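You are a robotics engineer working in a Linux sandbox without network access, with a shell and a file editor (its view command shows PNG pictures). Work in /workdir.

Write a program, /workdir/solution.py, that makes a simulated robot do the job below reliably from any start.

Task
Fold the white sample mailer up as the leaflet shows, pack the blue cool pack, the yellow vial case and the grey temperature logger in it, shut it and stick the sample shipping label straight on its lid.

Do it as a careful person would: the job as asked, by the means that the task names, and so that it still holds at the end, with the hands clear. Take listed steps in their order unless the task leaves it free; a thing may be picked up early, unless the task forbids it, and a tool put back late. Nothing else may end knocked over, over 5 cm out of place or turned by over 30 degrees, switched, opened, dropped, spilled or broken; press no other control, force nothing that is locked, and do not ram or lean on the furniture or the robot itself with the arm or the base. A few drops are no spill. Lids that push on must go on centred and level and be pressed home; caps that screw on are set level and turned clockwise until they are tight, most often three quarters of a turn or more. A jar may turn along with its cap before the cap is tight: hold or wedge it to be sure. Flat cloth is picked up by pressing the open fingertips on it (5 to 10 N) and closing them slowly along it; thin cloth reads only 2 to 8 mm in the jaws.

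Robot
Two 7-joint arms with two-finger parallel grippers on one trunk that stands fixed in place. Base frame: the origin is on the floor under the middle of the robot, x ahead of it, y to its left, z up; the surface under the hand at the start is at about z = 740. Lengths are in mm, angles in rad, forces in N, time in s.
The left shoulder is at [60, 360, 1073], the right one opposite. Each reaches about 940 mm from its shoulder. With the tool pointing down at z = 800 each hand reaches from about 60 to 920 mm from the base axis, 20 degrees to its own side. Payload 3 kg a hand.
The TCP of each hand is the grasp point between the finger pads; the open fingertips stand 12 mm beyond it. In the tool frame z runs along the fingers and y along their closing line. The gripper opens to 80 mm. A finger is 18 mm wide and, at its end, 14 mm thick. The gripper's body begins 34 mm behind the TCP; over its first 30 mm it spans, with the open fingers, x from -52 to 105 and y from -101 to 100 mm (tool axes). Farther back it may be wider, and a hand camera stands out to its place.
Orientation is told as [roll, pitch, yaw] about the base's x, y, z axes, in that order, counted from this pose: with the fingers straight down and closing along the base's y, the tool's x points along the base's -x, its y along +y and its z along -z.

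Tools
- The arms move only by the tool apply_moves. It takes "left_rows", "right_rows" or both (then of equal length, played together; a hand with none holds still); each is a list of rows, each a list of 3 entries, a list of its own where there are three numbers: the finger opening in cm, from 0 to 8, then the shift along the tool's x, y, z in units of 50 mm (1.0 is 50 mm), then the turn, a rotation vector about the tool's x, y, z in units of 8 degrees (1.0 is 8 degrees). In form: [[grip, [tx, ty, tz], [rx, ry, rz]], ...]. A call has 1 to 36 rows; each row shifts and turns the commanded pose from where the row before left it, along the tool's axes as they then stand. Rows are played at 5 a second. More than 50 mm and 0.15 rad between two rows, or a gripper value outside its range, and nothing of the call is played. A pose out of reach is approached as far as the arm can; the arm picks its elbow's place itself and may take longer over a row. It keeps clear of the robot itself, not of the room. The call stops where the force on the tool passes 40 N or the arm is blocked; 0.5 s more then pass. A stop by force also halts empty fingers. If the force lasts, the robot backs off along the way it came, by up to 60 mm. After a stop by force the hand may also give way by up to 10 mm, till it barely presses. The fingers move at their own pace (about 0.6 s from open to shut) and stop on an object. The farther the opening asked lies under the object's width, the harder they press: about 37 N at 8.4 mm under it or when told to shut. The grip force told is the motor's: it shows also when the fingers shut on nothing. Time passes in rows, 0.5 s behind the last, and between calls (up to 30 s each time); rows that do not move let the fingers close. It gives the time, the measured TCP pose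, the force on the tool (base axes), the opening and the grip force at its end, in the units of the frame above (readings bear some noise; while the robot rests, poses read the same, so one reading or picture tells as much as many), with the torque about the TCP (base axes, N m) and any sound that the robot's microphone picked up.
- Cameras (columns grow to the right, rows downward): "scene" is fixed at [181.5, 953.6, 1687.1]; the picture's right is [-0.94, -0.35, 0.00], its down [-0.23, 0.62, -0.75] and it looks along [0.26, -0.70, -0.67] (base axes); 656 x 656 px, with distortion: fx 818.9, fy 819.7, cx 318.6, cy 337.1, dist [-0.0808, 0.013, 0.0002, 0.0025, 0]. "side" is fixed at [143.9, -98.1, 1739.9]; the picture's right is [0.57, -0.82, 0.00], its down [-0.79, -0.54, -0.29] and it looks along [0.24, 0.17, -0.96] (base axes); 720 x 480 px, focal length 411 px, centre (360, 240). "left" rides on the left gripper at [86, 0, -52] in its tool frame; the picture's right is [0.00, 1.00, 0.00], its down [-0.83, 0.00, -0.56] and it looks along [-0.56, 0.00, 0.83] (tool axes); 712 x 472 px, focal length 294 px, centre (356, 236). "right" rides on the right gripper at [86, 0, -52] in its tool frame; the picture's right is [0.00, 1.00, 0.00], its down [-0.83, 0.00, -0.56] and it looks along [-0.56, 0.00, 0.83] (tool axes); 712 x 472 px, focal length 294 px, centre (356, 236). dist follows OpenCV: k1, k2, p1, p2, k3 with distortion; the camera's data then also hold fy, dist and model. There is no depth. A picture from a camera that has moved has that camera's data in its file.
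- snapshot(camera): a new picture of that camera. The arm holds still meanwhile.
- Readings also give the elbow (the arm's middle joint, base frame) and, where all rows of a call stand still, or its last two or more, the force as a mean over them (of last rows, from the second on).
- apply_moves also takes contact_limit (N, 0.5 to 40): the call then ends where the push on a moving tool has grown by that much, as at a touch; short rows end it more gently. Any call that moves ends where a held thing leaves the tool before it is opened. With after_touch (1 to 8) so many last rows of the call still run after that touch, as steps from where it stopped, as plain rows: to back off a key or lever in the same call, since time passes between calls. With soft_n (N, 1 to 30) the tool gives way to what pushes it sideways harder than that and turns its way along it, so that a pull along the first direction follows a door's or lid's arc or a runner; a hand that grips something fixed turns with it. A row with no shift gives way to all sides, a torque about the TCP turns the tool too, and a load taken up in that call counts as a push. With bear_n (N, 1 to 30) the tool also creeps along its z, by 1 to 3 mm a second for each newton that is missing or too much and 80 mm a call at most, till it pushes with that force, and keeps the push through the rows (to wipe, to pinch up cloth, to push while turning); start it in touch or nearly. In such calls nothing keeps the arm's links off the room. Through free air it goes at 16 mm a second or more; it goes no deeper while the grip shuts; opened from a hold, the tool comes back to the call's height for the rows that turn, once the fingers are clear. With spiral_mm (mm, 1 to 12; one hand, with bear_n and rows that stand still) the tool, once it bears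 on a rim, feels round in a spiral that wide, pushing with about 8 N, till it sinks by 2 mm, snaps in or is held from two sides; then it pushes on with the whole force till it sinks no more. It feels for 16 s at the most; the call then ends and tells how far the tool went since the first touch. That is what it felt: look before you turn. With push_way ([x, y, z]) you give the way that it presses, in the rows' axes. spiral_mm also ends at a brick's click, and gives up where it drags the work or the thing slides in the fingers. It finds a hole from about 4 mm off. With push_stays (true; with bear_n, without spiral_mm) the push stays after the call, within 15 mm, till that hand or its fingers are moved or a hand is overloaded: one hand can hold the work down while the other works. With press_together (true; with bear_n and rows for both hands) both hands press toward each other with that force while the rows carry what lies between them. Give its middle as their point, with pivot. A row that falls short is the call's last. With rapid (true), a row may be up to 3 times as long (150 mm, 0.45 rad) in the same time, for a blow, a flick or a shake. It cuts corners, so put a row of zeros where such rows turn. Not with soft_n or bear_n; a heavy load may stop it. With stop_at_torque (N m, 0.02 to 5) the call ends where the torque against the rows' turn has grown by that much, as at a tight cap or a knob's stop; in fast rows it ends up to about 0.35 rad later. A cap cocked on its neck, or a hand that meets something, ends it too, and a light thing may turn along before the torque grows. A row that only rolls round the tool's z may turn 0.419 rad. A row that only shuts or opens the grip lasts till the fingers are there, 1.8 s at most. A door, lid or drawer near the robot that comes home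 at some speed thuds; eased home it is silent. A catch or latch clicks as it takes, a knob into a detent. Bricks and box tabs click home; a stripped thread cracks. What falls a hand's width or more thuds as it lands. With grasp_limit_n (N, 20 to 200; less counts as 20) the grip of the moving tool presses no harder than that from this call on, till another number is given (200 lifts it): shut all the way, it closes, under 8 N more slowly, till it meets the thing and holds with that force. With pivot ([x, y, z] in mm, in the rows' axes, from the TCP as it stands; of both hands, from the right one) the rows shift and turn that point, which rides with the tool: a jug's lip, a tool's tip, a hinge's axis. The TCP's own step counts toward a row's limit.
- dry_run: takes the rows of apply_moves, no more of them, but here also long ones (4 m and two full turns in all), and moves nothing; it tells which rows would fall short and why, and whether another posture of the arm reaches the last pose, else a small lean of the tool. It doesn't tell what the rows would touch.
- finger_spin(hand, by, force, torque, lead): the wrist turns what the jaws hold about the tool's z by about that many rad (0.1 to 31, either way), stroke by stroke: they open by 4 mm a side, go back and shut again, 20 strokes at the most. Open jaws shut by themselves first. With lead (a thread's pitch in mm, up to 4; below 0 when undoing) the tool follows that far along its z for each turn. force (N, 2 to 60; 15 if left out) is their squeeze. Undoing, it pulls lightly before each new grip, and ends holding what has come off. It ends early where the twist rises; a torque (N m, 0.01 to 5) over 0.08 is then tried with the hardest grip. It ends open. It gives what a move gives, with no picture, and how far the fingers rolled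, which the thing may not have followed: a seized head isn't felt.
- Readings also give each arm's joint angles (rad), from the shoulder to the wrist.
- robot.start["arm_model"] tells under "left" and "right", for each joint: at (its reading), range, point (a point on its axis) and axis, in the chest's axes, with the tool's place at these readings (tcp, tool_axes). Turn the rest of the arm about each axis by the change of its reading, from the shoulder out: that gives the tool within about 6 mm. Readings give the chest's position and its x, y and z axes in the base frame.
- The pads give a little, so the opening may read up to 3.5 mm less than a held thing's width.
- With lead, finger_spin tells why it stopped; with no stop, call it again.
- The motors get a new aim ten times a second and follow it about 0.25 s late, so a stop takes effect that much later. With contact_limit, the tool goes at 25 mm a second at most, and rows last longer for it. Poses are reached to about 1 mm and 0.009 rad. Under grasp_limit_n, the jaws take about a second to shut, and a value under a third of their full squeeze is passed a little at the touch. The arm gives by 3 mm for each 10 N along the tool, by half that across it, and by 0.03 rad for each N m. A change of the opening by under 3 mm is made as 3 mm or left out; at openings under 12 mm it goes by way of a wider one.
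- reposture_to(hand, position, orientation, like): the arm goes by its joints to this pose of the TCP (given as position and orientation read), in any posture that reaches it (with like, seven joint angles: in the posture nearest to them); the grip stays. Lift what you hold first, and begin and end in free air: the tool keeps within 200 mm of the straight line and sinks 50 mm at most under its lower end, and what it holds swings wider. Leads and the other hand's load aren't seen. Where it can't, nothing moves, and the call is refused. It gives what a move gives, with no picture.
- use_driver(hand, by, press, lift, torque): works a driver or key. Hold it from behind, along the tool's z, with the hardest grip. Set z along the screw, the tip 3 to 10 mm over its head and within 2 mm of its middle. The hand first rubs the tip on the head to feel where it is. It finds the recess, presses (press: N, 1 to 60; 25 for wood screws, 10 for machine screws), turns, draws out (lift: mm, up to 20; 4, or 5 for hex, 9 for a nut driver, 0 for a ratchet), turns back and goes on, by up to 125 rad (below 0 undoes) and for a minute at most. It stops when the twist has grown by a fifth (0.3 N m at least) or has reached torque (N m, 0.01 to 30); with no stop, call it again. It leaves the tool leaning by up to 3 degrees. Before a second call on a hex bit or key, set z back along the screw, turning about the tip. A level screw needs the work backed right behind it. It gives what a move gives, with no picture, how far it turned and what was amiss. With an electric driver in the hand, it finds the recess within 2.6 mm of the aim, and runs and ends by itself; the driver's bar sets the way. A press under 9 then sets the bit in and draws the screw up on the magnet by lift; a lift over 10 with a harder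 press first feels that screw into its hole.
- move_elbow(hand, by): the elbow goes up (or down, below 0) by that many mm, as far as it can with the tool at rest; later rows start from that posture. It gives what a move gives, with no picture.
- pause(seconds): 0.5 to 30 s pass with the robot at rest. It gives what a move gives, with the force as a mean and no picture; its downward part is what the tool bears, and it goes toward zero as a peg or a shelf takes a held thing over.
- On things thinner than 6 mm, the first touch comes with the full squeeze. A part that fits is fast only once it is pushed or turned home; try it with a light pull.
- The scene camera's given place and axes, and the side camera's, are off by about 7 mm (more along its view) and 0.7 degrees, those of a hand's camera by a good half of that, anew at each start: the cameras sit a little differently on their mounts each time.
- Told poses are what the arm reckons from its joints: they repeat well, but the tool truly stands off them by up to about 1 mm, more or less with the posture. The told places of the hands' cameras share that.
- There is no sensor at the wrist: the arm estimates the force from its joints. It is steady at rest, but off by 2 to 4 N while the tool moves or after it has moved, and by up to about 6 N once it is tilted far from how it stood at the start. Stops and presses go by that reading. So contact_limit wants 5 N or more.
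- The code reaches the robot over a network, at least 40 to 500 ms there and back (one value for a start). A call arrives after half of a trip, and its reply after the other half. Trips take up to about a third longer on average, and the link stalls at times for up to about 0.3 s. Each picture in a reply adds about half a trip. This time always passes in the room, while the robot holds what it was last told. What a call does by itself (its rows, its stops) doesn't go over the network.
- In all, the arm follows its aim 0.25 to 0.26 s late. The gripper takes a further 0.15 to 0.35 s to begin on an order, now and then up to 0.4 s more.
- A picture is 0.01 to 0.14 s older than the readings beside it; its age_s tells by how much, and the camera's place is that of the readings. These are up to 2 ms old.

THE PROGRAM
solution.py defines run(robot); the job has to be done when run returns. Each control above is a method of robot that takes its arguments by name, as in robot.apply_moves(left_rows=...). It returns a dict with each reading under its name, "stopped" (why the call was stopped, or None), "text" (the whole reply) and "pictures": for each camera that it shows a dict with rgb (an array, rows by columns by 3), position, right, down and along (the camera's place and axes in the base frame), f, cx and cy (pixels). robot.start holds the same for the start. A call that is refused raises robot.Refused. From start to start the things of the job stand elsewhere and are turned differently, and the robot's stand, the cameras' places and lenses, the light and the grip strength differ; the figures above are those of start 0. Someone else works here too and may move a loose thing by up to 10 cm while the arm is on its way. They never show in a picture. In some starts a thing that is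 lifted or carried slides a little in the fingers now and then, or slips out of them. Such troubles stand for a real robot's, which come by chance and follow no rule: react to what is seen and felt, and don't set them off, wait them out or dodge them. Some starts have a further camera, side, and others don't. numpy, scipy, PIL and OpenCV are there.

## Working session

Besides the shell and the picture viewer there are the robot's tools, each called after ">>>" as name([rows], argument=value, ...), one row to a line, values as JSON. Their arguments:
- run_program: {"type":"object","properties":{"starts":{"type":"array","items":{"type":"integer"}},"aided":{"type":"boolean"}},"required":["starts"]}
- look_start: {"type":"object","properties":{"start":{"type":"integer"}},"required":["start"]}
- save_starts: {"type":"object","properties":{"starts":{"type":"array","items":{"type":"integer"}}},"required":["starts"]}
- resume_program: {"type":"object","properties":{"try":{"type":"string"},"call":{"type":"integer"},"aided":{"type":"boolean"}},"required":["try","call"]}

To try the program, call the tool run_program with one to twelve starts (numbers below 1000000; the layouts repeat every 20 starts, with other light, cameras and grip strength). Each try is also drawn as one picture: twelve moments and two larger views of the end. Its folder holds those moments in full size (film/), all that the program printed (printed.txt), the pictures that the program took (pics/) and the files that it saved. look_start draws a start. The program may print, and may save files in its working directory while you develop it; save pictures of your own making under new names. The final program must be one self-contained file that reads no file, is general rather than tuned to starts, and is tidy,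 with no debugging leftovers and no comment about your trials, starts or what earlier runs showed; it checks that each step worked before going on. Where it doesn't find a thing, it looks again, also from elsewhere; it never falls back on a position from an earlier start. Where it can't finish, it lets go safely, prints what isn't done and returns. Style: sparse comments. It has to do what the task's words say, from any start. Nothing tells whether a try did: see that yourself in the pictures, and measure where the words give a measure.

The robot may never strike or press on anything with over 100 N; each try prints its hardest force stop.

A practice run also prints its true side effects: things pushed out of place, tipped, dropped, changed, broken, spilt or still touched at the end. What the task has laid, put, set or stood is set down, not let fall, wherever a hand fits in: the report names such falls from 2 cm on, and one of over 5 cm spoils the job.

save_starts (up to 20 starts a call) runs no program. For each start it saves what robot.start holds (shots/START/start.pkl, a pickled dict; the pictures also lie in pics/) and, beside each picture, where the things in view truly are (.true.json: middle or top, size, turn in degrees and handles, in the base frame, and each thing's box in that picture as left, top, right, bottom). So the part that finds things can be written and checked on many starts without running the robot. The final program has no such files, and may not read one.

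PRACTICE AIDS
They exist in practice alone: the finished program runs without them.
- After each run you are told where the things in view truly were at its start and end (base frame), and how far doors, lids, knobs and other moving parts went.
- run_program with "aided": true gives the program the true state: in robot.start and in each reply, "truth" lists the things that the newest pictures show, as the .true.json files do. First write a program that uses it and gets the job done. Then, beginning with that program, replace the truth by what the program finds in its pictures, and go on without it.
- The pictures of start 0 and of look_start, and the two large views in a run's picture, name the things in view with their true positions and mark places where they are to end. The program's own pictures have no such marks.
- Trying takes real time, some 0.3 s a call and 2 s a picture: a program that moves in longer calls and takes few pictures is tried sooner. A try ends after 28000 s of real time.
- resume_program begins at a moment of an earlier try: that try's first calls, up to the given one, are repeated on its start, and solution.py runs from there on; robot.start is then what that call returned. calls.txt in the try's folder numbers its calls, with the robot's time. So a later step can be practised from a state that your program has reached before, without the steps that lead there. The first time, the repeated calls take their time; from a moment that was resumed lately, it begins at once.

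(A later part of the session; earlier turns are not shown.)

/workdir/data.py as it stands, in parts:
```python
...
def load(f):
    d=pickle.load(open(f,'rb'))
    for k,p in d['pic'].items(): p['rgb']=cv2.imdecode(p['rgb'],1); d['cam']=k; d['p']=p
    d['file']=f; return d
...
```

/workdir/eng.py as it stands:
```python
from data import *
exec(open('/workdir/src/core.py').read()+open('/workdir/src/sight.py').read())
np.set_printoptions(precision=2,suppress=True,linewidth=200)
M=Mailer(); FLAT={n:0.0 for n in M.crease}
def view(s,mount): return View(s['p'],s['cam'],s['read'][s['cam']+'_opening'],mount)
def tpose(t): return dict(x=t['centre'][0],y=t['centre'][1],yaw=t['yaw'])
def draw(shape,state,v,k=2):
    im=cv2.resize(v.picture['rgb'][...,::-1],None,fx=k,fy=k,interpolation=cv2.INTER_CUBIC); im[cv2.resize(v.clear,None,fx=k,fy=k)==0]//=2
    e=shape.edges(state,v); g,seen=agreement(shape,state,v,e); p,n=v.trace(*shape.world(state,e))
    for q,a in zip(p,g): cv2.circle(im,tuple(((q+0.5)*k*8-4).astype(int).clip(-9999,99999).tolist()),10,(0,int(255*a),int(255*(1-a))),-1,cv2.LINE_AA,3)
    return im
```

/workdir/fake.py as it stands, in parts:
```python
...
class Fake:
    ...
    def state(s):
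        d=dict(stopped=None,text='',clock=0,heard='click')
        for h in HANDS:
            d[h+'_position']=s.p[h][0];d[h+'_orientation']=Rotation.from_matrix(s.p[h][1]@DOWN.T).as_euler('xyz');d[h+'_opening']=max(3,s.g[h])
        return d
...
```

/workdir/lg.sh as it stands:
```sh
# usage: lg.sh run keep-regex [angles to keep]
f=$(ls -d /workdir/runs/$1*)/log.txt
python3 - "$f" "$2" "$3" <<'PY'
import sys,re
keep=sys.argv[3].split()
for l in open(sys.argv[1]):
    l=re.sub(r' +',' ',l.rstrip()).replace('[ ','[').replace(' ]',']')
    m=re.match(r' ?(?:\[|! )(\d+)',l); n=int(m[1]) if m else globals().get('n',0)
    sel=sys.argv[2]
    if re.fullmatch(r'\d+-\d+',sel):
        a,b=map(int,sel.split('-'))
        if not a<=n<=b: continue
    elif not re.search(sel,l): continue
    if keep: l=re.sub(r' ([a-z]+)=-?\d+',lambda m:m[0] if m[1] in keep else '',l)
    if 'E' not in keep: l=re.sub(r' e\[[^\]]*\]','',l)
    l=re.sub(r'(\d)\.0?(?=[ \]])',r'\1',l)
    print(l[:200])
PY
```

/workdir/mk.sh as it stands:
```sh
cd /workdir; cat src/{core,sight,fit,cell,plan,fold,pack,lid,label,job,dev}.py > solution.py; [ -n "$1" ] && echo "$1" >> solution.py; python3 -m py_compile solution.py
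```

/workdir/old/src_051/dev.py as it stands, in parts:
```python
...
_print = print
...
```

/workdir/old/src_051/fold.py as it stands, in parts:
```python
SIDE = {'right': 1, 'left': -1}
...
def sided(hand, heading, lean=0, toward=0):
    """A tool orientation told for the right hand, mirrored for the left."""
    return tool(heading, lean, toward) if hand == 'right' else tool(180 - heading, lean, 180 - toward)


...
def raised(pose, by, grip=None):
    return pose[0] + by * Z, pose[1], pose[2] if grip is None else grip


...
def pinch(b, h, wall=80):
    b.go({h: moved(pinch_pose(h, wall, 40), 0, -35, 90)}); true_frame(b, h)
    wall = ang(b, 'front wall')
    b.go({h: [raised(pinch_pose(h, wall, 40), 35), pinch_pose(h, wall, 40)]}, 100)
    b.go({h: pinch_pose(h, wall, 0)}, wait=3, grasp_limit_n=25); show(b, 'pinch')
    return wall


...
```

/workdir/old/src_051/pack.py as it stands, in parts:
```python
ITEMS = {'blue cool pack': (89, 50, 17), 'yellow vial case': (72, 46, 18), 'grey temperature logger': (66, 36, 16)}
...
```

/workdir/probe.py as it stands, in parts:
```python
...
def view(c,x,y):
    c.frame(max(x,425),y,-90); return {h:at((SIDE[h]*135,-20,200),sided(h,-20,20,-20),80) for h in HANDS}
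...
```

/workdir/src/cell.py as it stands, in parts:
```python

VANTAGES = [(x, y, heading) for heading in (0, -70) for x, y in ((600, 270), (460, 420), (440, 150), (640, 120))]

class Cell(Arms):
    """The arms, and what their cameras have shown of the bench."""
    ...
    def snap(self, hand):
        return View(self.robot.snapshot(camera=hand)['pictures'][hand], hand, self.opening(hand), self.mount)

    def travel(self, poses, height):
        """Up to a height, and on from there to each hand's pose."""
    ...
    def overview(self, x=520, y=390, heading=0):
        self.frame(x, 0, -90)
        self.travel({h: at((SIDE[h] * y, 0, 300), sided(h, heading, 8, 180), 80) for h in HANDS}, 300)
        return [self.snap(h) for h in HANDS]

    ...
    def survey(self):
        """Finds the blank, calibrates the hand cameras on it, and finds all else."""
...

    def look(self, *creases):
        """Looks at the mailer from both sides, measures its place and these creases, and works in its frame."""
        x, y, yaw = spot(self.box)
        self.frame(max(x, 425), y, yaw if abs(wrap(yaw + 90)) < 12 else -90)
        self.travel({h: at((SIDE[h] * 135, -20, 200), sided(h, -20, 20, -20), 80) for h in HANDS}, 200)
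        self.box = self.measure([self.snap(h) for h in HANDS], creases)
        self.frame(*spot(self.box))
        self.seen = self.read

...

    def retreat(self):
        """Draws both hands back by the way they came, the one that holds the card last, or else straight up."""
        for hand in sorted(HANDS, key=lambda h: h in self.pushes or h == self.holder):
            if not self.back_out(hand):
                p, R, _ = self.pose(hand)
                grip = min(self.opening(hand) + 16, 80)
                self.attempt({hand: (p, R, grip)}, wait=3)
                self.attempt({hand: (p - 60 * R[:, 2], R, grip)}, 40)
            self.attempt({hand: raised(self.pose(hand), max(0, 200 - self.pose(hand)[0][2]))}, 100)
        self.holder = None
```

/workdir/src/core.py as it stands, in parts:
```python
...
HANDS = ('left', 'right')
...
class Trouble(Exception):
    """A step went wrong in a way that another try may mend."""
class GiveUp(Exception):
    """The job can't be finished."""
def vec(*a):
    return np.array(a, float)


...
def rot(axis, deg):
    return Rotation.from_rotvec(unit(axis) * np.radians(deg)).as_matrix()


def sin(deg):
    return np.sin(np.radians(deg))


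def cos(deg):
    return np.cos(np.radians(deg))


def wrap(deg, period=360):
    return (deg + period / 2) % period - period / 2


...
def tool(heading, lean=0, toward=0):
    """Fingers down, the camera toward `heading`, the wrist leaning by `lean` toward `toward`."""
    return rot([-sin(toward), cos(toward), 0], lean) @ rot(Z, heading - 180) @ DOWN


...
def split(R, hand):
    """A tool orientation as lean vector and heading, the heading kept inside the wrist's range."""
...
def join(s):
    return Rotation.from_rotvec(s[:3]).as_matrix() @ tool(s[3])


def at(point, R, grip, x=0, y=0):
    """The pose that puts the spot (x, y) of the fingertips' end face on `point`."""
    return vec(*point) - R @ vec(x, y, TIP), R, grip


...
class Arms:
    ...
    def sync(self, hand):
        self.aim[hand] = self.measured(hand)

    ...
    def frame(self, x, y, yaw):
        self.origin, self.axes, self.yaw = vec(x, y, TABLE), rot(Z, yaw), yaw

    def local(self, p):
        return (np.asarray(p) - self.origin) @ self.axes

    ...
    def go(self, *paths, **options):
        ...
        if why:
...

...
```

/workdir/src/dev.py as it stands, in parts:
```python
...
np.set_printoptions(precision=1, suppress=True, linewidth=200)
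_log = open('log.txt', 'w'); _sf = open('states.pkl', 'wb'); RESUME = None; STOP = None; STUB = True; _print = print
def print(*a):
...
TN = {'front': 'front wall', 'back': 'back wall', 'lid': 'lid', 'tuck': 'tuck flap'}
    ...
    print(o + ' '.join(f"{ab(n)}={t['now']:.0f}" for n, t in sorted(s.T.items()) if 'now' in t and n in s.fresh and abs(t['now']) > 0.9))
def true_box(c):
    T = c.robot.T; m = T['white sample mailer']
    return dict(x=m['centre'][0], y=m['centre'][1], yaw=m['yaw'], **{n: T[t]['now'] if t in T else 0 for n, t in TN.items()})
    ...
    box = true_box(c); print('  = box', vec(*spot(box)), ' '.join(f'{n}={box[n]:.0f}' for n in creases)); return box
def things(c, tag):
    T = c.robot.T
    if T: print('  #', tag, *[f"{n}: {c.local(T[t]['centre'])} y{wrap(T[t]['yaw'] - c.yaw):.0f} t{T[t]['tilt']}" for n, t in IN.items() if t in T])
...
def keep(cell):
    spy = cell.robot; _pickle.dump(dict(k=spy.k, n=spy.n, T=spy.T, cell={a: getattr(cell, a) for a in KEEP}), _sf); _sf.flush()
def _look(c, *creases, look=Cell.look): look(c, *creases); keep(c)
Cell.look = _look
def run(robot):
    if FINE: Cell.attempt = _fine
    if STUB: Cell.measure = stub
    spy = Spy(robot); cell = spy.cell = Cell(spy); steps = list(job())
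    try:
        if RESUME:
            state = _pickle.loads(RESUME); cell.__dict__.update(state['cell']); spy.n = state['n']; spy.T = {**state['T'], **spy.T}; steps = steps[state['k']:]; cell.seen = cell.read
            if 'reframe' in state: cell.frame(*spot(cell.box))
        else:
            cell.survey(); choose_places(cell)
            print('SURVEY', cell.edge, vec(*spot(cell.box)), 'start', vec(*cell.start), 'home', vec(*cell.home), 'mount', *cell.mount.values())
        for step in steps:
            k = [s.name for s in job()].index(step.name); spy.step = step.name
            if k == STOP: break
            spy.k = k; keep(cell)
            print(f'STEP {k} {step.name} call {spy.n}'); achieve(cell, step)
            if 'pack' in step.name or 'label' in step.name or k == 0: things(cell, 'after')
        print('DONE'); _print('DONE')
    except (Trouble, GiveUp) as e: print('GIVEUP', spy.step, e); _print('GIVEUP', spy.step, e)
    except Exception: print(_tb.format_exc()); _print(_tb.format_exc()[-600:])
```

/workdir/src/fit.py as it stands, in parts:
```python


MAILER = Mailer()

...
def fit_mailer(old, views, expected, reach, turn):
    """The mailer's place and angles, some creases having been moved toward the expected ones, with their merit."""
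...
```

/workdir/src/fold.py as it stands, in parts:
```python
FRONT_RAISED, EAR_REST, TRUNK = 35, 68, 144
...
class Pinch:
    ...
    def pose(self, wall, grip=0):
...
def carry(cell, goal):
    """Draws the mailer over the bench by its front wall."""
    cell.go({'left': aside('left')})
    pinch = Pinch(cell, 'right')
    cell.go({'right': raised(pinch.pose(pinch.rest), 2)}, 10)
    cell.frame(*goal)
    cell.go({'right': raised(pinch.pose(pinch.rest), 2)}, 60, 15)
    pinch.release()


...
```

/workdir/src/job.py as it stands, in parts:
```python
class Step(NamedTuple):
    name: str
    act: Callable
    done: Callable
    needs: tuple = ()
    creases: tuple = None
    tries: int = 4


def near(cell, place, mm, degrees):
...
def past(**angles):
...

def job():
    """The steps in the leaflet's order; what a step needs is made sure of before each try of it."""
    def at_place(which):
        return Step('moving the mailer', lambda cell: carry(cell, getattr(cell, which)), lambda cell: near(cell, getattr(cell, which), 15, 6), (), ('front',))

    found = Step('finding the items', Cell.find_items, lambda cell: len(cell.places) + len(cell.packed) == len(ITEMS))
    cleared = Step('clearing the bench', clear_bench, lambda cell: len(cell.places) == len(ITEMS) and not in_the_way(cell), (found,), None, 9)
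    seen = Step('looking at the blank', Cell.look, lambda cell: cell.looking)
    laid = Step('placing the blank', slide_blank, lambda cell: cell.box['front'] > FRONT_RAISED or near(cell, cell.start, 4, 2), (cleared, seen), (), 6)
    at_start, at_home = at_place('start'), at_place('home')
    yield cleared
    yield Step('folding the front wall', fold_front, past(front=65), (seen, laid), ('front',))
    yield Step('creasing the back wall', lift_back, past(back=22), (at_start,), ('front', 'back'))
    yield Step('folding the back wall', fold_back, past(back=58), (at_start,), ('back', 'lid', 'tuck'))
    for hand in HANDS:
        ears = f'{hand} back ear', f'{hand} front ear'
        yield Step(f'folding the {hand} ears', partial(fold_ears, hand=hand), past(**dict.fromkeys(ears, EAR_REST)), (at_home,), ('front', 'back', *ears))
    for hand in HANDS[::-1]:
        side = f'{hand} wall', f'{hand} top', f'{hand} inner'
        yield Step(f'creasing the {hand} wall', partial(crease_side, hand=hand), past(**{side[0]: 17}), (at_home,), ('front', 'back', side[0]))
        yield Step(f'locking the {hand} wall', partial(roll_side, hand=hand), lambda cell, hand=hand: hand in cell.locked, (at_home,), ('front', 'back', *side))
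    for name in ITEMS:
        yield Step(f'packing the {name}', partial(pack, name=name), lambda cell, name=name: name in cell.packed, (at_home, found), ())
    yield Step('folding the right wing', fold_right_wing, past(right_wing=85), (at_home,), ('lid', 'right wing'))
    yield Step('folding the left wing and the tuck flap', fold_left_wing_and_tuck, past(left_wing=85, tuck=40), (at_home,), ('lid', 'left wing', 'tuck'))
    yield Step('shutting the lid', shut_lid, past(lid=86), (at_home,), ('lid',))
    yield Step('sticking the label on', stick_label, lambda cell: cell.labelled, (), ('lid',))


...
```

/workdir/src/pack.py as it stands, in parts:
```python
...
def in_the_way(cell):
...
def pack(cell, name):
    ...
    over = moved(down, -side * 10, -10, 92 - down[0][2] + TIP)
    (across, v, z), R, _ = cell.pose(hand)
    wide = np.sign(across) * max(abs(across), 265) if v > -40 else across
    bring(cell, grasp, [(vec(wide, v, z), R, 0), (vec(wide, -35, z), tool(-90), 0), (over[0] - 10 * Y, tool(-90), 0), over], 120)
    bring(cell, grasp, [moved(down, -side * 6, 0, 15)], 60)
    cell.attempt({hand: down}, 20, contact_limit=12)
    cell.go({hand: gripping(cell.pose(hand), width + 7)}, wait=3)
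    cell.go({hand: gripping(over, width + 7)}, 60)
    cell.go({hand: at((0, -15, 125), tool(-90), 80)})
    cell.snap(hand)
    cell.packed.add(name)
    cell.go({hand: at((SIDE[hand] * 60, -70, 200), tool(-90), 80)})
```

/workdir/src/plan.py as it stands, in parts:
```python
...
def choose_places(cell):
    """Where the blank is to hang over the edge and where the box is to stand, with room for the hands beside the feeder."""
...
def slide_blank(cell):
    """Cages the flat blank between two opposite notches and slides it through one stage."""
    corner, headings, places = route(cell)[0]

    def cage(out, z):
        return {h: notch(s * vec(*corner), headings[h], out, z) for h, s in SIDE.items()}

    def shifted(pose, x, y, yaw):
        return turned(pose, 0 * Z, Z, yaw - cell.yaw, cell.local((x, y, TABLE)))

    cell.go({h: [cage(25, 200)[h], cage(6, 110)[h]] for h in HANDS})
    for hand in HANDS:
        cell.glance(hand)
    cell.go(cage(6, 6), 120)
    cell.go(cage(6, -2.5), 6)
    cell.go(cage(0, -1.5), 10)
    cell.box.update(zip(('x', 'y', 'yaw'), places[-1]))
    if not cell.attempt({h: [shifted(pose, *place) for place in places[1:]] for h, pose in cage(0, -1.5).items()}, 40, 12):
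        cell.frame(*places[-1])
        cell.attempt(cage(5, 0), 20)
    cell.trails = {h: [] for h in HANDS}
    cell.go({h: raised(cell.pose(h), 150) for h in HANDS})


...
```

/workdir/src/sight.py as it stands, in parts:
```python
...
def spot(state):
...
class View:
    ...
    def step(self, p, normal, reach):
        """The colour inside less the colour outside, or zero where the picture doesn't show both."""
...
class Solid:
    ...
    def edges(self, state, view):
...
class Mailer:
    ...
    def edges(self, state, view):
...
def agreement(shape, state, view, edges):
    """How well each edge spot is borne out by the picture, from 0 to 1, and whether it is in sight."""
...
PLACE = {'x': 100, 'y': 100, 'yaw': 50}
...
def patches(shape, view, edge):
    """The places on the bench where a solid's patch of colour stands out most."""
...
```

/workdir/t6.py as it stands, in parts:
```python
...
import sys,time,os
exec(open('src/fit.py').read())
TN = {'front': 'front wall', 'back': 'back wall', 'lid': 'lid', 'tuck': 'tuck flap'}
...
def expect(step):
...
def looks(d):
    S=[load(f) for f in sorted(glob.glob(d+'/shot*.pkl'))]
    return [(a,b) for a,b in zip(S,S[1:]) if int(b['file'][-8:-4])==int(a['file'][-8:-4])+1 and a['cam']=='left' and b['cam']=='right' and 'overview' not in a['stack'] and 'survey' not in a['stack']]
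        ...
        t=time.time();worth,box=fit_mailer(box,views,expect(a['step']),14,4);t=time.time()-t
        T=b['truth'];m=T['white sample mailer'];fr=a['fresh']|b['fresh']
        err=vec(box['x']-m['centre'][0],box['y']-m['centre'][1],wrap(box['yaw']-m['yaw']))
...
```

```bash
cd /workdir; python3 - <<'E'
import cv2,numpy as np
cv2.imwrite('v/a.png',np.vstack([cv2.imread(f'v/m058_start3_{n}.png') for n in ('0046','0329')]))
E
(python3 t6.py 058_start0; python3 t6.py 058_start11) > v/o1 & (python3 t6.py 055_start0;  python3 t6.py 058_start4; python3 t6.py 058_start7 ) > v/o2; wait; cat v/o1 v/o2 | sed 's/  */ /g'
```

```text
runs/058_start0
0055 fofrwa 0.91 [0.8 1.5 0. ] 1
0058 fofrwa 0.60 [ 0.2 1.3 -0.4] -4 f=-4/0
0067 fofrwa 0.91 [1. 1.3 0.3] -0
0070 fofrwa 0.73 [0.5 0.9 0.7] -0
0080 fofrwa 0.93 [ 0.7 1.2 -0.2] 1
0094 fofrwa 0.89 [ 0.7 0.9 -0.1] 79
0113 crbawa 0.82 [ 0.4 0.7 -0. ] 79 39
0128 fobawa 0.82 [ 0.9 0.8 -0.3] 78 2
0141 foleea 0.27 [-103.3 -85.8 5.6] 7 105 -1 18 f=7/79 b=105/77 lfe=18/-1
0194 foleea 0.83 [ 0.7 0.8 -0.3] 78 76 72 0
0211 foleea 0.83 [0.2 0.4 0.2] 79 75 72 88
0232 foriea 0.82 [-0.1 0.6 -0. ] 79 73 87 88
0246 crriwa 0.82 [ 0.3 0.5 -0.2] 24
0272 loriwa 0.82 [ 0.6 0.9 -0.1] 92 88 90 94 84 rbe=86/90 rt=94/87 ri=84/92
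0286 crlewa 0.82 [0.4 0.5 0.5] 16 rt=94/87 ri=84/92
0300 crlewa 0.79 [0.7 0.4 0.2] 25 rt=94/87 ri=83/92
0314 crlewa 0.79 [ 0.3 0. -0.2] 30 rt=94/87 ri=83/92
0328 crlewa 0.79 [0.2 0.4 0. ] 31 rt=94/87 ri=84/92
runs/058_start11
0043 fofrwa 0.93 [-0.8 0.8 0.6] 0
0046 fofrwa 0.62 [-1.1 -0.6 0.8] -3
0070 fofrwa 0.91 [-1. 0.6 -0.4] -0
0073 fofrwa 0.63 [-1.1 -0.1 -0.2] -2
0082 fofrwa 0.92 [-0.6 1. 0.1] -0
0096 fofrwa 0.88 [-0.3 1. 0. ] 78
0115 crbawa 0.79 [-1. 0.7 -0.3] 79 38
0130 fobawa 0.82 [-0.8 0.3 0.2] 78 1
0143 foleea 0.19 [-54.4 -3.4 0.4] 9 24 -1 9 f=9/78 lfe=9/-0
0164 foleea 0.82 [-0.5 0.3 0.2] 78 73 88 86
0185 foriea 0.82 [-0.8 0.8 -0.2] 79 73 87 87
0199 crriwa 0.82 [-1. 0.1 0.2] 30
0244 loriwa 0.80 [-1.2 0. -0.2] 65 78 29 -3 -0
0268 loriwa 0.75 [-0.2 0.4 0.4] 88 90 89 89 88
0281 crlewa 0.75 [-0. 0.1 0.1] 1 rfe=86/90
0295 crlewa 0.76 [-0.5 0.7 -0.1] 28
0309 crlewa 0.77 [-0.1 0.2 0.1] 30
0323 crlewa 0.77 [-0.2 0.1 0. ] 31
0337 crlewa 0.78 [-0.3 0.1 -0.2] 31
runs/055_start0
0043 plbl 0.92 [0.5 1.3 0. ]
0046 plbl 0.61 [-0.9 1.4 -0.3]
0055 plbl 0.90 [ 0.8 1.1 -0. ]
0058 plbl 0.91 [ 0.6 1.2 -0.1]
0061 plbl 0.73 [0.2 0.8 0.3]
0071 plbl 0.92 [0. 0.3 0.2]
0085 fofrwa 0.88 [0.6 1.3 0.5] 77
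0104 crbawa 0.80 [ 0.1 0.2 -0.2] 77 39
0119 fobawa 0.82 [0.9 0.6 0.4] 78 2
0132 foleea 0.24 [-50.3 0.6 -1.2] 9 24 62 18 lfe=18/0
0153 foleea 0.83 [ 0.2 0.1 -0.1] 77 73 88 85
0174 foriea 0.82 [ 0.1 0.1 -0.1] 76 72 88 87
runs/058_start4
0058 fofrwa 0.95 [-0.7 0.5 0.1] 1
0061 fofrwa 0.64 [-0.9 1.6 -0.1] -2
0070 fofrwa 0.93 [-0.5 0. -0.3] 1
0096 fofrwa 0.87 [-0.4 0.7 -0.4] 79
0149 crbawa 0.80 [-2. -0.2 0.2] 99 -1 f=99/78
0202 crbawa 0.80 [-3.1 -0.1 -0.2] 99 -1 f=99/74
0255 crbawa 0.80 [-3.4 -0.1 -0.2] 98 -1 f=98/72
0308 crbawa 0.82 [-0.8 -0.2 -0.3] 72 15
runs/058_start7
0076 fofrwa 0.92 [ 1. -1.1 0.3] 2
0079 fofrwa 0.64 [-0.1 0.2 0.2] -1
0088 fofrwa 0.90 [ 0.8 -0. -0.6] 0
0091 fofrwa 0.62 [-0.2 1.2 -1. ] -1
0100 fofrwa 0.90 [ 0.8 -0. -0.4] 0
0111 fofrwa 0.90 [ 1.1 0.2 -0.4] 0
0122 fofrwa 0.90 [ 0.5 0.1 -0.3] -1
0133 fofrwa 0.90 [ 1.1 -0.1 -0.4] 0
0144 fofrwa 0.90 [ 1.4 0.1 -0.5] 1
```

View /workdir/v/a.png

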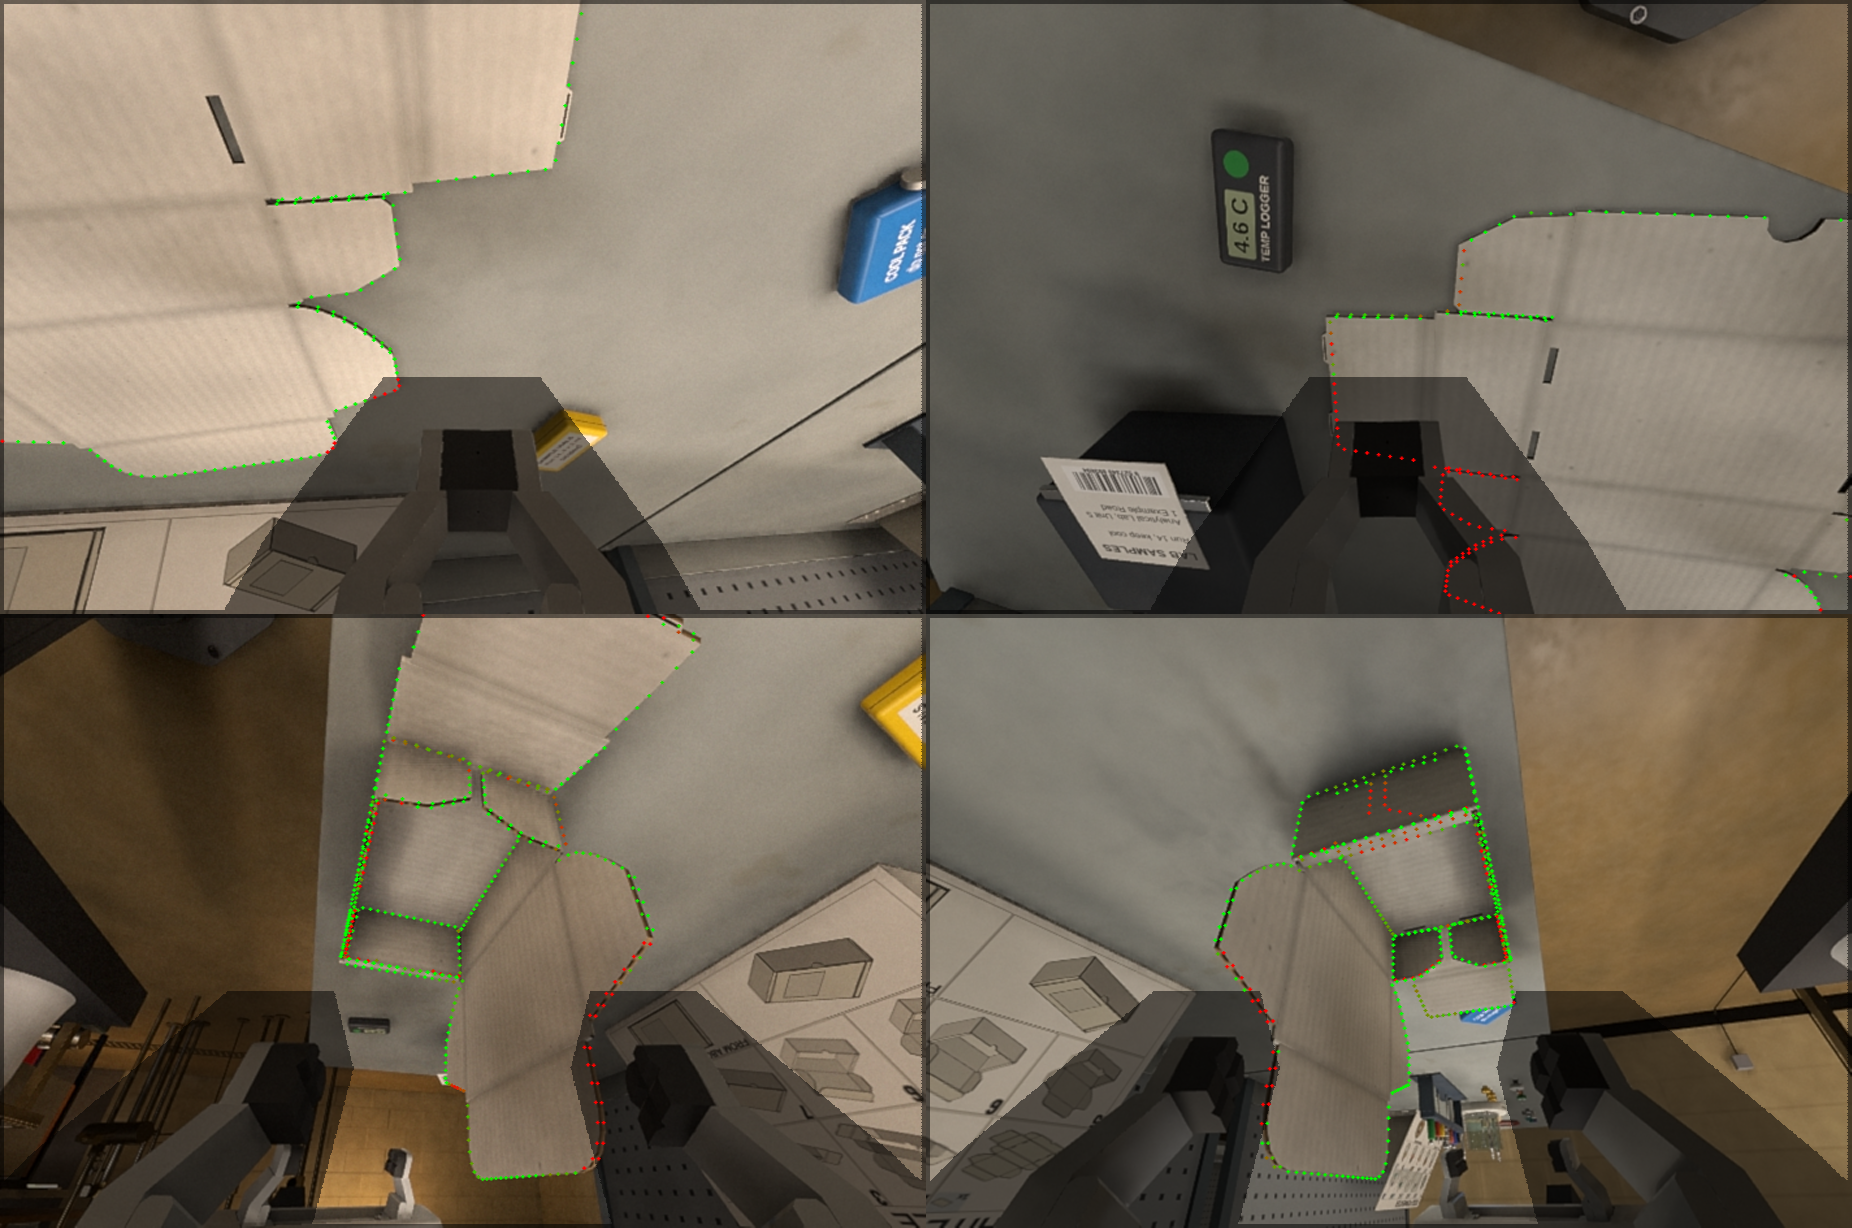

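```bash
cd /workdir; ./lg.sh 058_start11 "270-296" "low E" | grep -v release | cut -c1-150; ./lg.sh 058_start0 "crease_side" "low row" | tail -13| cut -c1-150
```

```text
[270 carry:913] l[-280.2 -21.2 223.9] e[-0.2 -1.2 1.6] F[2 0 1] g80 | box [0 0 1] y0 t0
[271 __init__:821] r[57.4 -68.9 137.2] e[-0.6 -0.6 -0.8] F[4 0 0] g40 | box [0 0 1] y0 t0
[273 __init__:823] r[57.3 -57.6 48.6] e[-0.7 0.7 0.6] F[2 0 2] g40 | box [0 0 1] y0 t0
[274 __init__:824] r[57.3 -57.6 48.4] e[-0.7 0.7 0.4] F[2 -1 2] g3 | box [0.9 1.1 2] y0 t0
[275 carry:915] r[57.5 -57.6 50.1] e[-0.5 0.7 0.1] F[1 0 1] g3 | box [1 0.1 3] y0 t0
[276 carry:917] r[58.5 -58.1 50] e[0.5 0.2 0] F[2 0 0] g3 | box [1 0.2 3] y0 t0
[280 look:645] l[-139 -21 211.7] e[-0 0.4 0.1] F[1 1 0] g80 r[138.9 -20.8 211.5] e[-0 0.6 -0.1] F[2 -1 1] g80 | box [1.8 2.2 1] y6 t0
 = box [514 24 -90]
[283 crease_side:954] l[-380.3 -21.7 273.5] e[-0.3 -1.7 1.2] F[0 -1 0] g80 | box [0 0 1] y0 t0
[284 __init__:821] r[58.2 -67.1 137.7] e[0.2 1 -0.3] F[3 1 0] g40 | box [0 0 1] y0 t0
[286 __init__:823] r[58.1 -58.3 48.4] e[0.1 -0.2 0.4] F[2 -1 -1] g40 | box [0 0 1] y0 t0
[287 __init__:824] r[58.1 -58.3 48.3] e[0.1 -0.2 0.3] F[2 -1 -1] g3 | box [0 0 2] y0 t0
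[288 crease_side:960] r[-10.1 -57 158.6] e[-0.2 -0.5 0.8] F[0 1 1] g3 | box [-1 -1 84] y0 t59
[289 crease_side:961] | box [-1 -1 84] y0 t59
[290 crease_side:962] r[57.3 -57.2 48.7] e[-0.7 -0.7 0.7] F[2 -1 4] g3 | box [-2 -1 2] y0 t1
[294 look:645] l[-138.5 -21.9 211.3] e[0.5 -0.5 -0.3] F[2 0 0] g80 r[138.6 -21.2 211.2] e[-0.4 0.2 -0.4] F[2 -1 1] g80 | box [-2 -1 1] y0 t0
 = box [513 26 -90] left
[281 crease_side:962] r[55.5 -56.6 52.3] F[-4 -2 15] g3 | box [-11 -0.2 17] y0 t9 row=90
[288 crease_side:954] l[-379.6 -20.1 273.4] F[0 -1 0] g80 | box [0 0 1] y0 t0 row=90
[293 crease_side:960] r[-9.6 -54.8 159] F[2 -4 2] g3 | box [-3.1 1.8 84] y0 t56 row=90
[294 crease_side:961] | box [-2.1 1.9 84] y0 t56 row=90
[295 crease_side:962] r[57.7 -55 50.7] F[-2 -1 7] g3 | box [-2.1 1.9 5] y0 t2 row=90
[302 crease_side:954] l[-379.3 -20.3 273.1] F[1 -1 0] g80 | box [0 0 1] y0 t0 row=90
[307 crease_side:960] r[-10 -56 159.4] F[2 -4 1] g3 | box [0 0 85] y0 t59 row=90
[308 crease_side:961] | box [0 0 84] y1 t59 row=90
[309 crease_side:962] r[57.1 -56 49.3] F[-1 -1 0] g3 | box [-2.1 0.9 3] y0 t0 row=90
[316 crease_side:954] l[-379.2 -20 272.6] F[2 0 0] g80 | box [0 0 1] y0 t0 row=90
[321 crease_side:960] r[-10.2 -56.1 157.7] F[2 -3 3] g3 | box [0 0 84] y0 t60 row=90
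[322 crease_side:961] | box [0 0 84] y0 t60 row=90
[323 crease_side:962] r[58.2 -56 47.5] F[-2 -1 3] g3 | box [-1 -0.1 2] y0 t0 row=90
```

```bash
cd /workdir; cat > t7.py <<'E'
from t6 import *
for d in sorted(glob.glob('runs/'+sys.argv[1]+'*')):
    box=None;L={b['file']:a for a,b in looks(d)};o=[]
    for f in sorted(glob.glob(d+'/shot*.pkl')):
        s=load(f)
        if f in L:
            a=L[f];m=s['truth']['white sample mailer'];box={**(box or FLAT),**tpose(m)}
            if 'glance' not in s['stack']: box=fit_mailer(box,[view(x,x['mount']) for x in (a,s)],expect(a['step']),7,0)[1]
        if 'glance' in s['stack'] and box:
            v=view(s,s['mount'])
            def sup(b): g,n=agreement(M,b,v,M.edges(b,v)); return (g*n).sum()/n.sum()
            o.append(f"{s['stack'][1][:4]}:{sup(box):.2f}/{max(sup({**box,'x':box['x']+15*cos(t),'y':box['y']+15*sin(t)}) for t in range(0,360,45)):.2f}")
    print(d,*o)
E
python3 t7.py 058_start3 & python3 t7.py 058_start0; wait
```

```text
runs/058_start0 slid:0.75/0.27 slid:0.88/0.20 slid:0.93/0.58 slid:0.97/0.52 hold:0.92/0.76 __in:0.81/0.63 hold:0.85/0.60 __in:0.80/0.65 __in:0.80/0.64 __in:0.84/0.63 __in:0.79/0.64 __in:0.72/0.51 __in:0.77/0.55 __in:0.78/0.57 __in:0.78/0.53 __in:0.78/0.52
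runs/058_start3 slid:0.89/0.35 slid:0.91/0.23 hold:0.91/0.67 hold:0.87/0.70 hold:0.93/0.78 __in:0.78/0.61 __in:0.78/0.64 hold:0.63/0.49 __in:0.79/0.62 __in:0.77/0.61 __in:0.82/0.59 __in:0.80/0.53 __in:0.77/0.53 __in:0.77/0.54 __in:0.76/0.53 __in:0.74/0.54
```

```bash
cd /workdir; python3 - <<'E'
def sub(f,a,b):
    s=open('src/'+f).read(); assert s.count(a)==1,(f,a,s.count(a)); open('src/'+f,'w').write(s.replace(a,b))
s=open('src/cell.py').read()
a,b=s.index("    def look(self, *creases):"),s.index("    def retreat(self):")
s=s[:a]+'''    def both_sides(self):
        x, y, yaw = spot(self.box)
        self.frame(max(x, 425), y, yaw if abs(wrap(yaw + 90)) < 12 else -90)
        self.travel({h: at((SIDE[h] * 135, -20, 200), sided(h, -20, 20, -20), 80) for h in HANDS}, 200)
        return [self.snap(h) for h in HANDS]

    def look(self, expected=None):
        """Measures the mailer's place and creases and sees what lies in it; the work frame is then the mailer's."""
        expected, views = expected or {}, self.both_sides()
        worth, box = fit_mailer(self.box, views, expected, 14, 4)
        for wide, creases in ((views, expected), (None, {**{n: self.box[n] for n in MAILER.crease}, **expected})):
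            if worth < SURE:
                self.box.update({k: box[k] for k in PLACE} if worth > 0.5 else {})
                found = fit_mailer(self.box, wide or self.overview(), expected, 126 if wide else 210, 40)[1]
                before, self.box = self.box, {**self.box, **{k: found[k] for k in PLACE}}
                views = self.both_sides()
                worth, box = max((worth, box), fit_mailer(self.box, views, creases, 14, 4), key=lambda pair: pair[0])
                self.box = before
        if worth < 0.45:
            raise GiveUp('the mailer is not to be made out')
        self.box = box
        self.frame(*spot(box))
        self.seen = self.read
        if len(self.locked) == 2:
            self.packed |= {name for name in ITEMS if name not in self.places and lies_in(box, ITEMS[name], views)}

    @property
    def looking(self):
        return self.seen is self.read

    def glance(self, hand):
        """Makes sure on the way down that the mailer still lies where it did."""
        self.sync(hand)
        view = self.snap(hand)
        good, seen = agreement(MAILER, self.box, view, MAILER.edges(self.box, view))
        if (good * seen).sum() < 0.45 * seen.sum():
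            raise Trouble('the mailer is not where it was')

'''+s[b:]
s=s.replace("VANTAGES =","SURE = 0.62\nVANTAGES =")
open('src/cell.py','w').write(s)
open('src/fit.py','a').write('''

def lies_in(box, shape, views):
    """Whether an item's patch of colour shows over the mailer's floor."""
    for view in views:
        for x, y in patches(shape, view, box['x'] - 150):
            u, v, _ = vec(x - box['x'], y - box['y'], 0) @ rot(Z, box['yaw'])
            if abs(u) < 85 and abs(v) < 55:
                return True
    return False
''')
sub('fold.py',"""    cell.frame(*goal)
    cell.go({'right': raised(pinch.pose(pinch.rest), 2)}, 60, 15)
""","""    cell.frame(*goal)
    cell.box.update(zip(PLACE, goal))
    cell.go({'right': raised(pinch.pose(pinch.rest), 2)}, 60, 15)
""")
sub('plan.py',"cell.box.update(zip(('x', 'y', 'yaw'), places[-1]))","cell.box.update(zip(PLACE, places[-1]))")
sub('pack.py',"""    cell.go({hand: at((0, -15, 125), tool(-90), 80)})
    cell.snap(hand)
    cell.packed.add(name)
    cell.go({hand: at((SIDE[hand] * 60, -70, 200), tool(-90), 80)})
""","""    cell.go({hand: at((SIDE[hand] * 60, -70, 200), tool(-90), 80)})
""")
s=open('src/job.py').read()
a=s.index("def job():")
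s=s[:a].replace("creases: tuple = None","creases: dict = None")+'''def survey(cell):
    cell.survey()
    choose_places(cell)


def job():
    """The steps in the leaflet's order. What a step needs is made sure of before each try, its creases are measured after."""
    def at_place(which):
        return Step('moving the mailer', lambda cell: carry(cell, getattr(cell, which)), lambda cell: near(cell, getattr(cell, which), 15, 6), (), {'front': 77})

    found = Step('finding the items', Cell.find_items, lambda cell: len({*cell.places, *cell.packed}) == len(ITEMS))
    cleared = Step('clearing the bench', clear_bench, lambda cell: len(cell.places) == len(ITEMS) and not in_the_way(cell), (found,), None, 9)
    seen = Step('looking at the blank', Cell.look, lambda cell: cell.looking)
    laid = Step('placing the blank', slide_blank, lambda cell: cell.box['front'] > FRONT_RAISED or near(cell, cell.start, 4, 2), (cleared, seen), {}, 6)
    at_start, at_home = at_place('start'), at_place('home')
    yield Step('surveying the bench', survey, lambda cell: cell.home is not None)
    yield cleared
    yield Step('folding the front wall', fold_front, past(front=65), (seen, laid), {'front': 78})
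    yield Step('creasing the back wall', lift_back, past(back=22), (at_start,), {'front': 77, 'back': 39})
    yield Step('folding the back wall', fold_back, past(back=58), (at_start,), {'back': 76, 'lid': 0})
    for hand in HANDS:
        ears = f'{hand} back ear', f'{hand} front ear'
        yield Step(f'folding the {hand} ears', partial(fold_ears, hand=hand), past(**dict.fromkeys(ears, EAR_REST)), (at_home,),
                   {'front': 77, 'back': 73, **dict.fromkeys(ears, 86)})
    for hand in HANDS[::-1]:
        wall = f'{hand} wall'
        yield Step(f'creasing the {wall}', partial(crease_side, hand=hand), past(**{wall: 19}), (at_home,), {wall: 26})
        yield Step(f'locking the {wall}', partial(roll_side, hand=hand), lambda cell, hand=hand: hand in cell.locked, (at_home,),
                   dict.fromkeys(('front', 'back', wall, f'{hand} top', f'{hand} inner'), 90))
    for name in ITEMS:
        yield Step(f'packing the {name}', partial(pack, name=name), lambda cell, name=name: name in cell.packed, (at_home, found), {})
    yield Step('folding the right wing', fold_right_wing, past(right_wing=85), (at_home,), {'lid': 0, 'right wing': 97})
    yield Step('folding the left wing and the tuck flap', fold_left_wing_and_tuck, past(left_wing=85, tuck=40), (at_home,),
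               {'lid': 0, 'left wing': 97, 'tuck': 52})
    yield Step('shutting the lid', shut_lid, past(lid=86), (at_home,), dict.fromkeys(('lid', 'tuck', 'left wing', 'right wing'), 91))
    yield Step('sticking the label on', stick_label, lambda cell: cell.labelled, (), {'lid': 91})


def achieve(cell, step):
    for _ in range(step.tries):
        if step.done(cell):
            return
        for need in step.needs:
            achieve(cell, need)
        if step.done(cell):
            return
        try:
            step.act(cell)
        except Trouble as why:
            print(f'{step.name}: {why}')
            cell.retreat()
        if step.creases is not None:
            cell.look(step.creases)
    if not step.done(cell):
        raise GiveUp(f'{step.name} failed {step.tries} times')


def run(robot):
    cell, steps = Cell(robot), list(job())
    try:
        while steps:
            achieve(cell, steps[0])
            steps.pop(0)
        print('The mailer is folded, packed, shut and labelled.')
    except (GiveUp, Trouble, robot.Refused) as why:
        cell.retreat()
        print(f'Stopped, since {why}. Not done:', ', '.join(step.name for step in steps))
'''
open('src/job.py','w').write(s)
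s=open('src/dev.py').read()
a,b=s.index("def true_box(c):"),s.index("def things(c, tag):")
s=s[:a]+s[b:]
s=s.replace("STUB = True; ","").replace("    if STUB: Cell.measure = stub\n","")
s=s.replace("""def _look(c, *creases, look=Cell.look): look(c, *creases); keep(c)
""","""def _fit(old, views, expected, reach, turn, fit=fit_mailer):
    w, b = fit(old, views, expected, reach, turn)
    if w < SURE or reach > 14: print(f'  fit reach {reach} worth {w:.2f}', vec(*spot(b)))
    _fit.w = w; return w, b
fit_mailer = _fit
def _look(c, expected=None, look=Cell.look):
    look(c, expected); T = c.robot.T; m = T.get('white sample mailer'); ab = lambda n: ''.join(w[0] for w in n.split())
    o = f"  = {_fit.w:.2f} {vec(*spot(c.box))} " + ' '.join(f'{ab(n)}={c.box[n]:.0f}' for n in expected or ())
    if m: o += f" err {c.local(m['centre'])[:2]} {wrap(m['yaw'] - c.yaw):.1f} " + ' '.join(f"{ab(n)}:{c.box[n]:.0f}/{T[t]['now']:.0f}" for n, t in TN.items() if t in c.robot.fresh and 'now' in T[t] and abs(c.box[n] - T[t]['now']) > 8)
    print(o, *c.packed); keep(c)
""")
s=s.replace("""        else:
            cell.survey(); choose_places(cell)
            print('SURVEY', cell.edge, vec(*spot(cell.box)), 'start', vec(*cell.start), 'home', vec(*cell.home), 'mount', *cell.mount.values())
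""","")
s=s.replace("k = [s.name for s in job()].index(step.name); spy.step","k = [s.name for s in job()].index(step.name) - 1; spy.step").replace("steps = steps[state['k']:]","steps = steps[state['k'] + 1:]")
s=s.replace("""            if 'pack' in step.name""","""            if k < 0: print('SURVEY', cell.edge, vec(*spot(cell.box)), 'start', vec(*cell.start), 'home', vec(*cell.home), 'mount', *cell.mount.values())
            if 'pack' in step.name""")
s=s.replace("print('GIVEUP', spy.step, e); _print('GIVEUP', spy.step, e)","print('GIVEUP', spy.step, e); _print('GIVEUP', spy.step, e); cell.retreat()")
open('src/dev.py','w').write(s)
E
sed -i "s/elif l.startswith(' ='): out+=' '+','.join(re.findall(r'=(-?\\\\d+)',l))/elif l.startswith(' ='): out+=' '+','.join(re.findall(r'[a-z]=(-?\\\\d+)',l))+(' w'+l[3:7] if float(l[3:7])<0.68 else '')+''.join(' '+x for x in re.findall(r'\\\\w+:-?\\\\d+\\/-?\\\\d+',l) if x[:2] not in('rt','ri','lt','li'))/" sum.sh; grep -n "startswith(' =')" sum.sh; bash mk.sh
```

```text
12:    elif l.startswith(' ='): out+=' '+','.join(re.findall(r'[a-z]=(-?\d+)',l))+(' w'+l[3:7] if float(l[3:7])<0.68 else '')+''.join(' '+x for x in re.findall(r'\w+:-?\d+/-?\d+',l) if x[:2] not in('rt','ri','lt','li'))
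```

```bash
cd /workdir; python3 - <<'E'
s=open('src/cell.py').read()
a,b=s.index("        for wide, creases in"),s.index("        if worth < 0.45:")
s=s[:a]+'''        if worth < SURE:
            box = fit_mailer(self.box, views + self.overview(), expected, 154, 40)[1]
            self.box.update({k: box[k] for k in PLACE})
            views = self.both_sides()
            worth, box = fit_mailer(self.box, views, expected, 14, 4)
        if worth < SURE:
            worth, box = fit_mailer(box, views, {name: box[name] for name in MAILER.crease}, 14, 4)
'''+s[b:]
open('src/cell.py','w').write(s)
E
bash mk.sh
```

```text
(no output)
```

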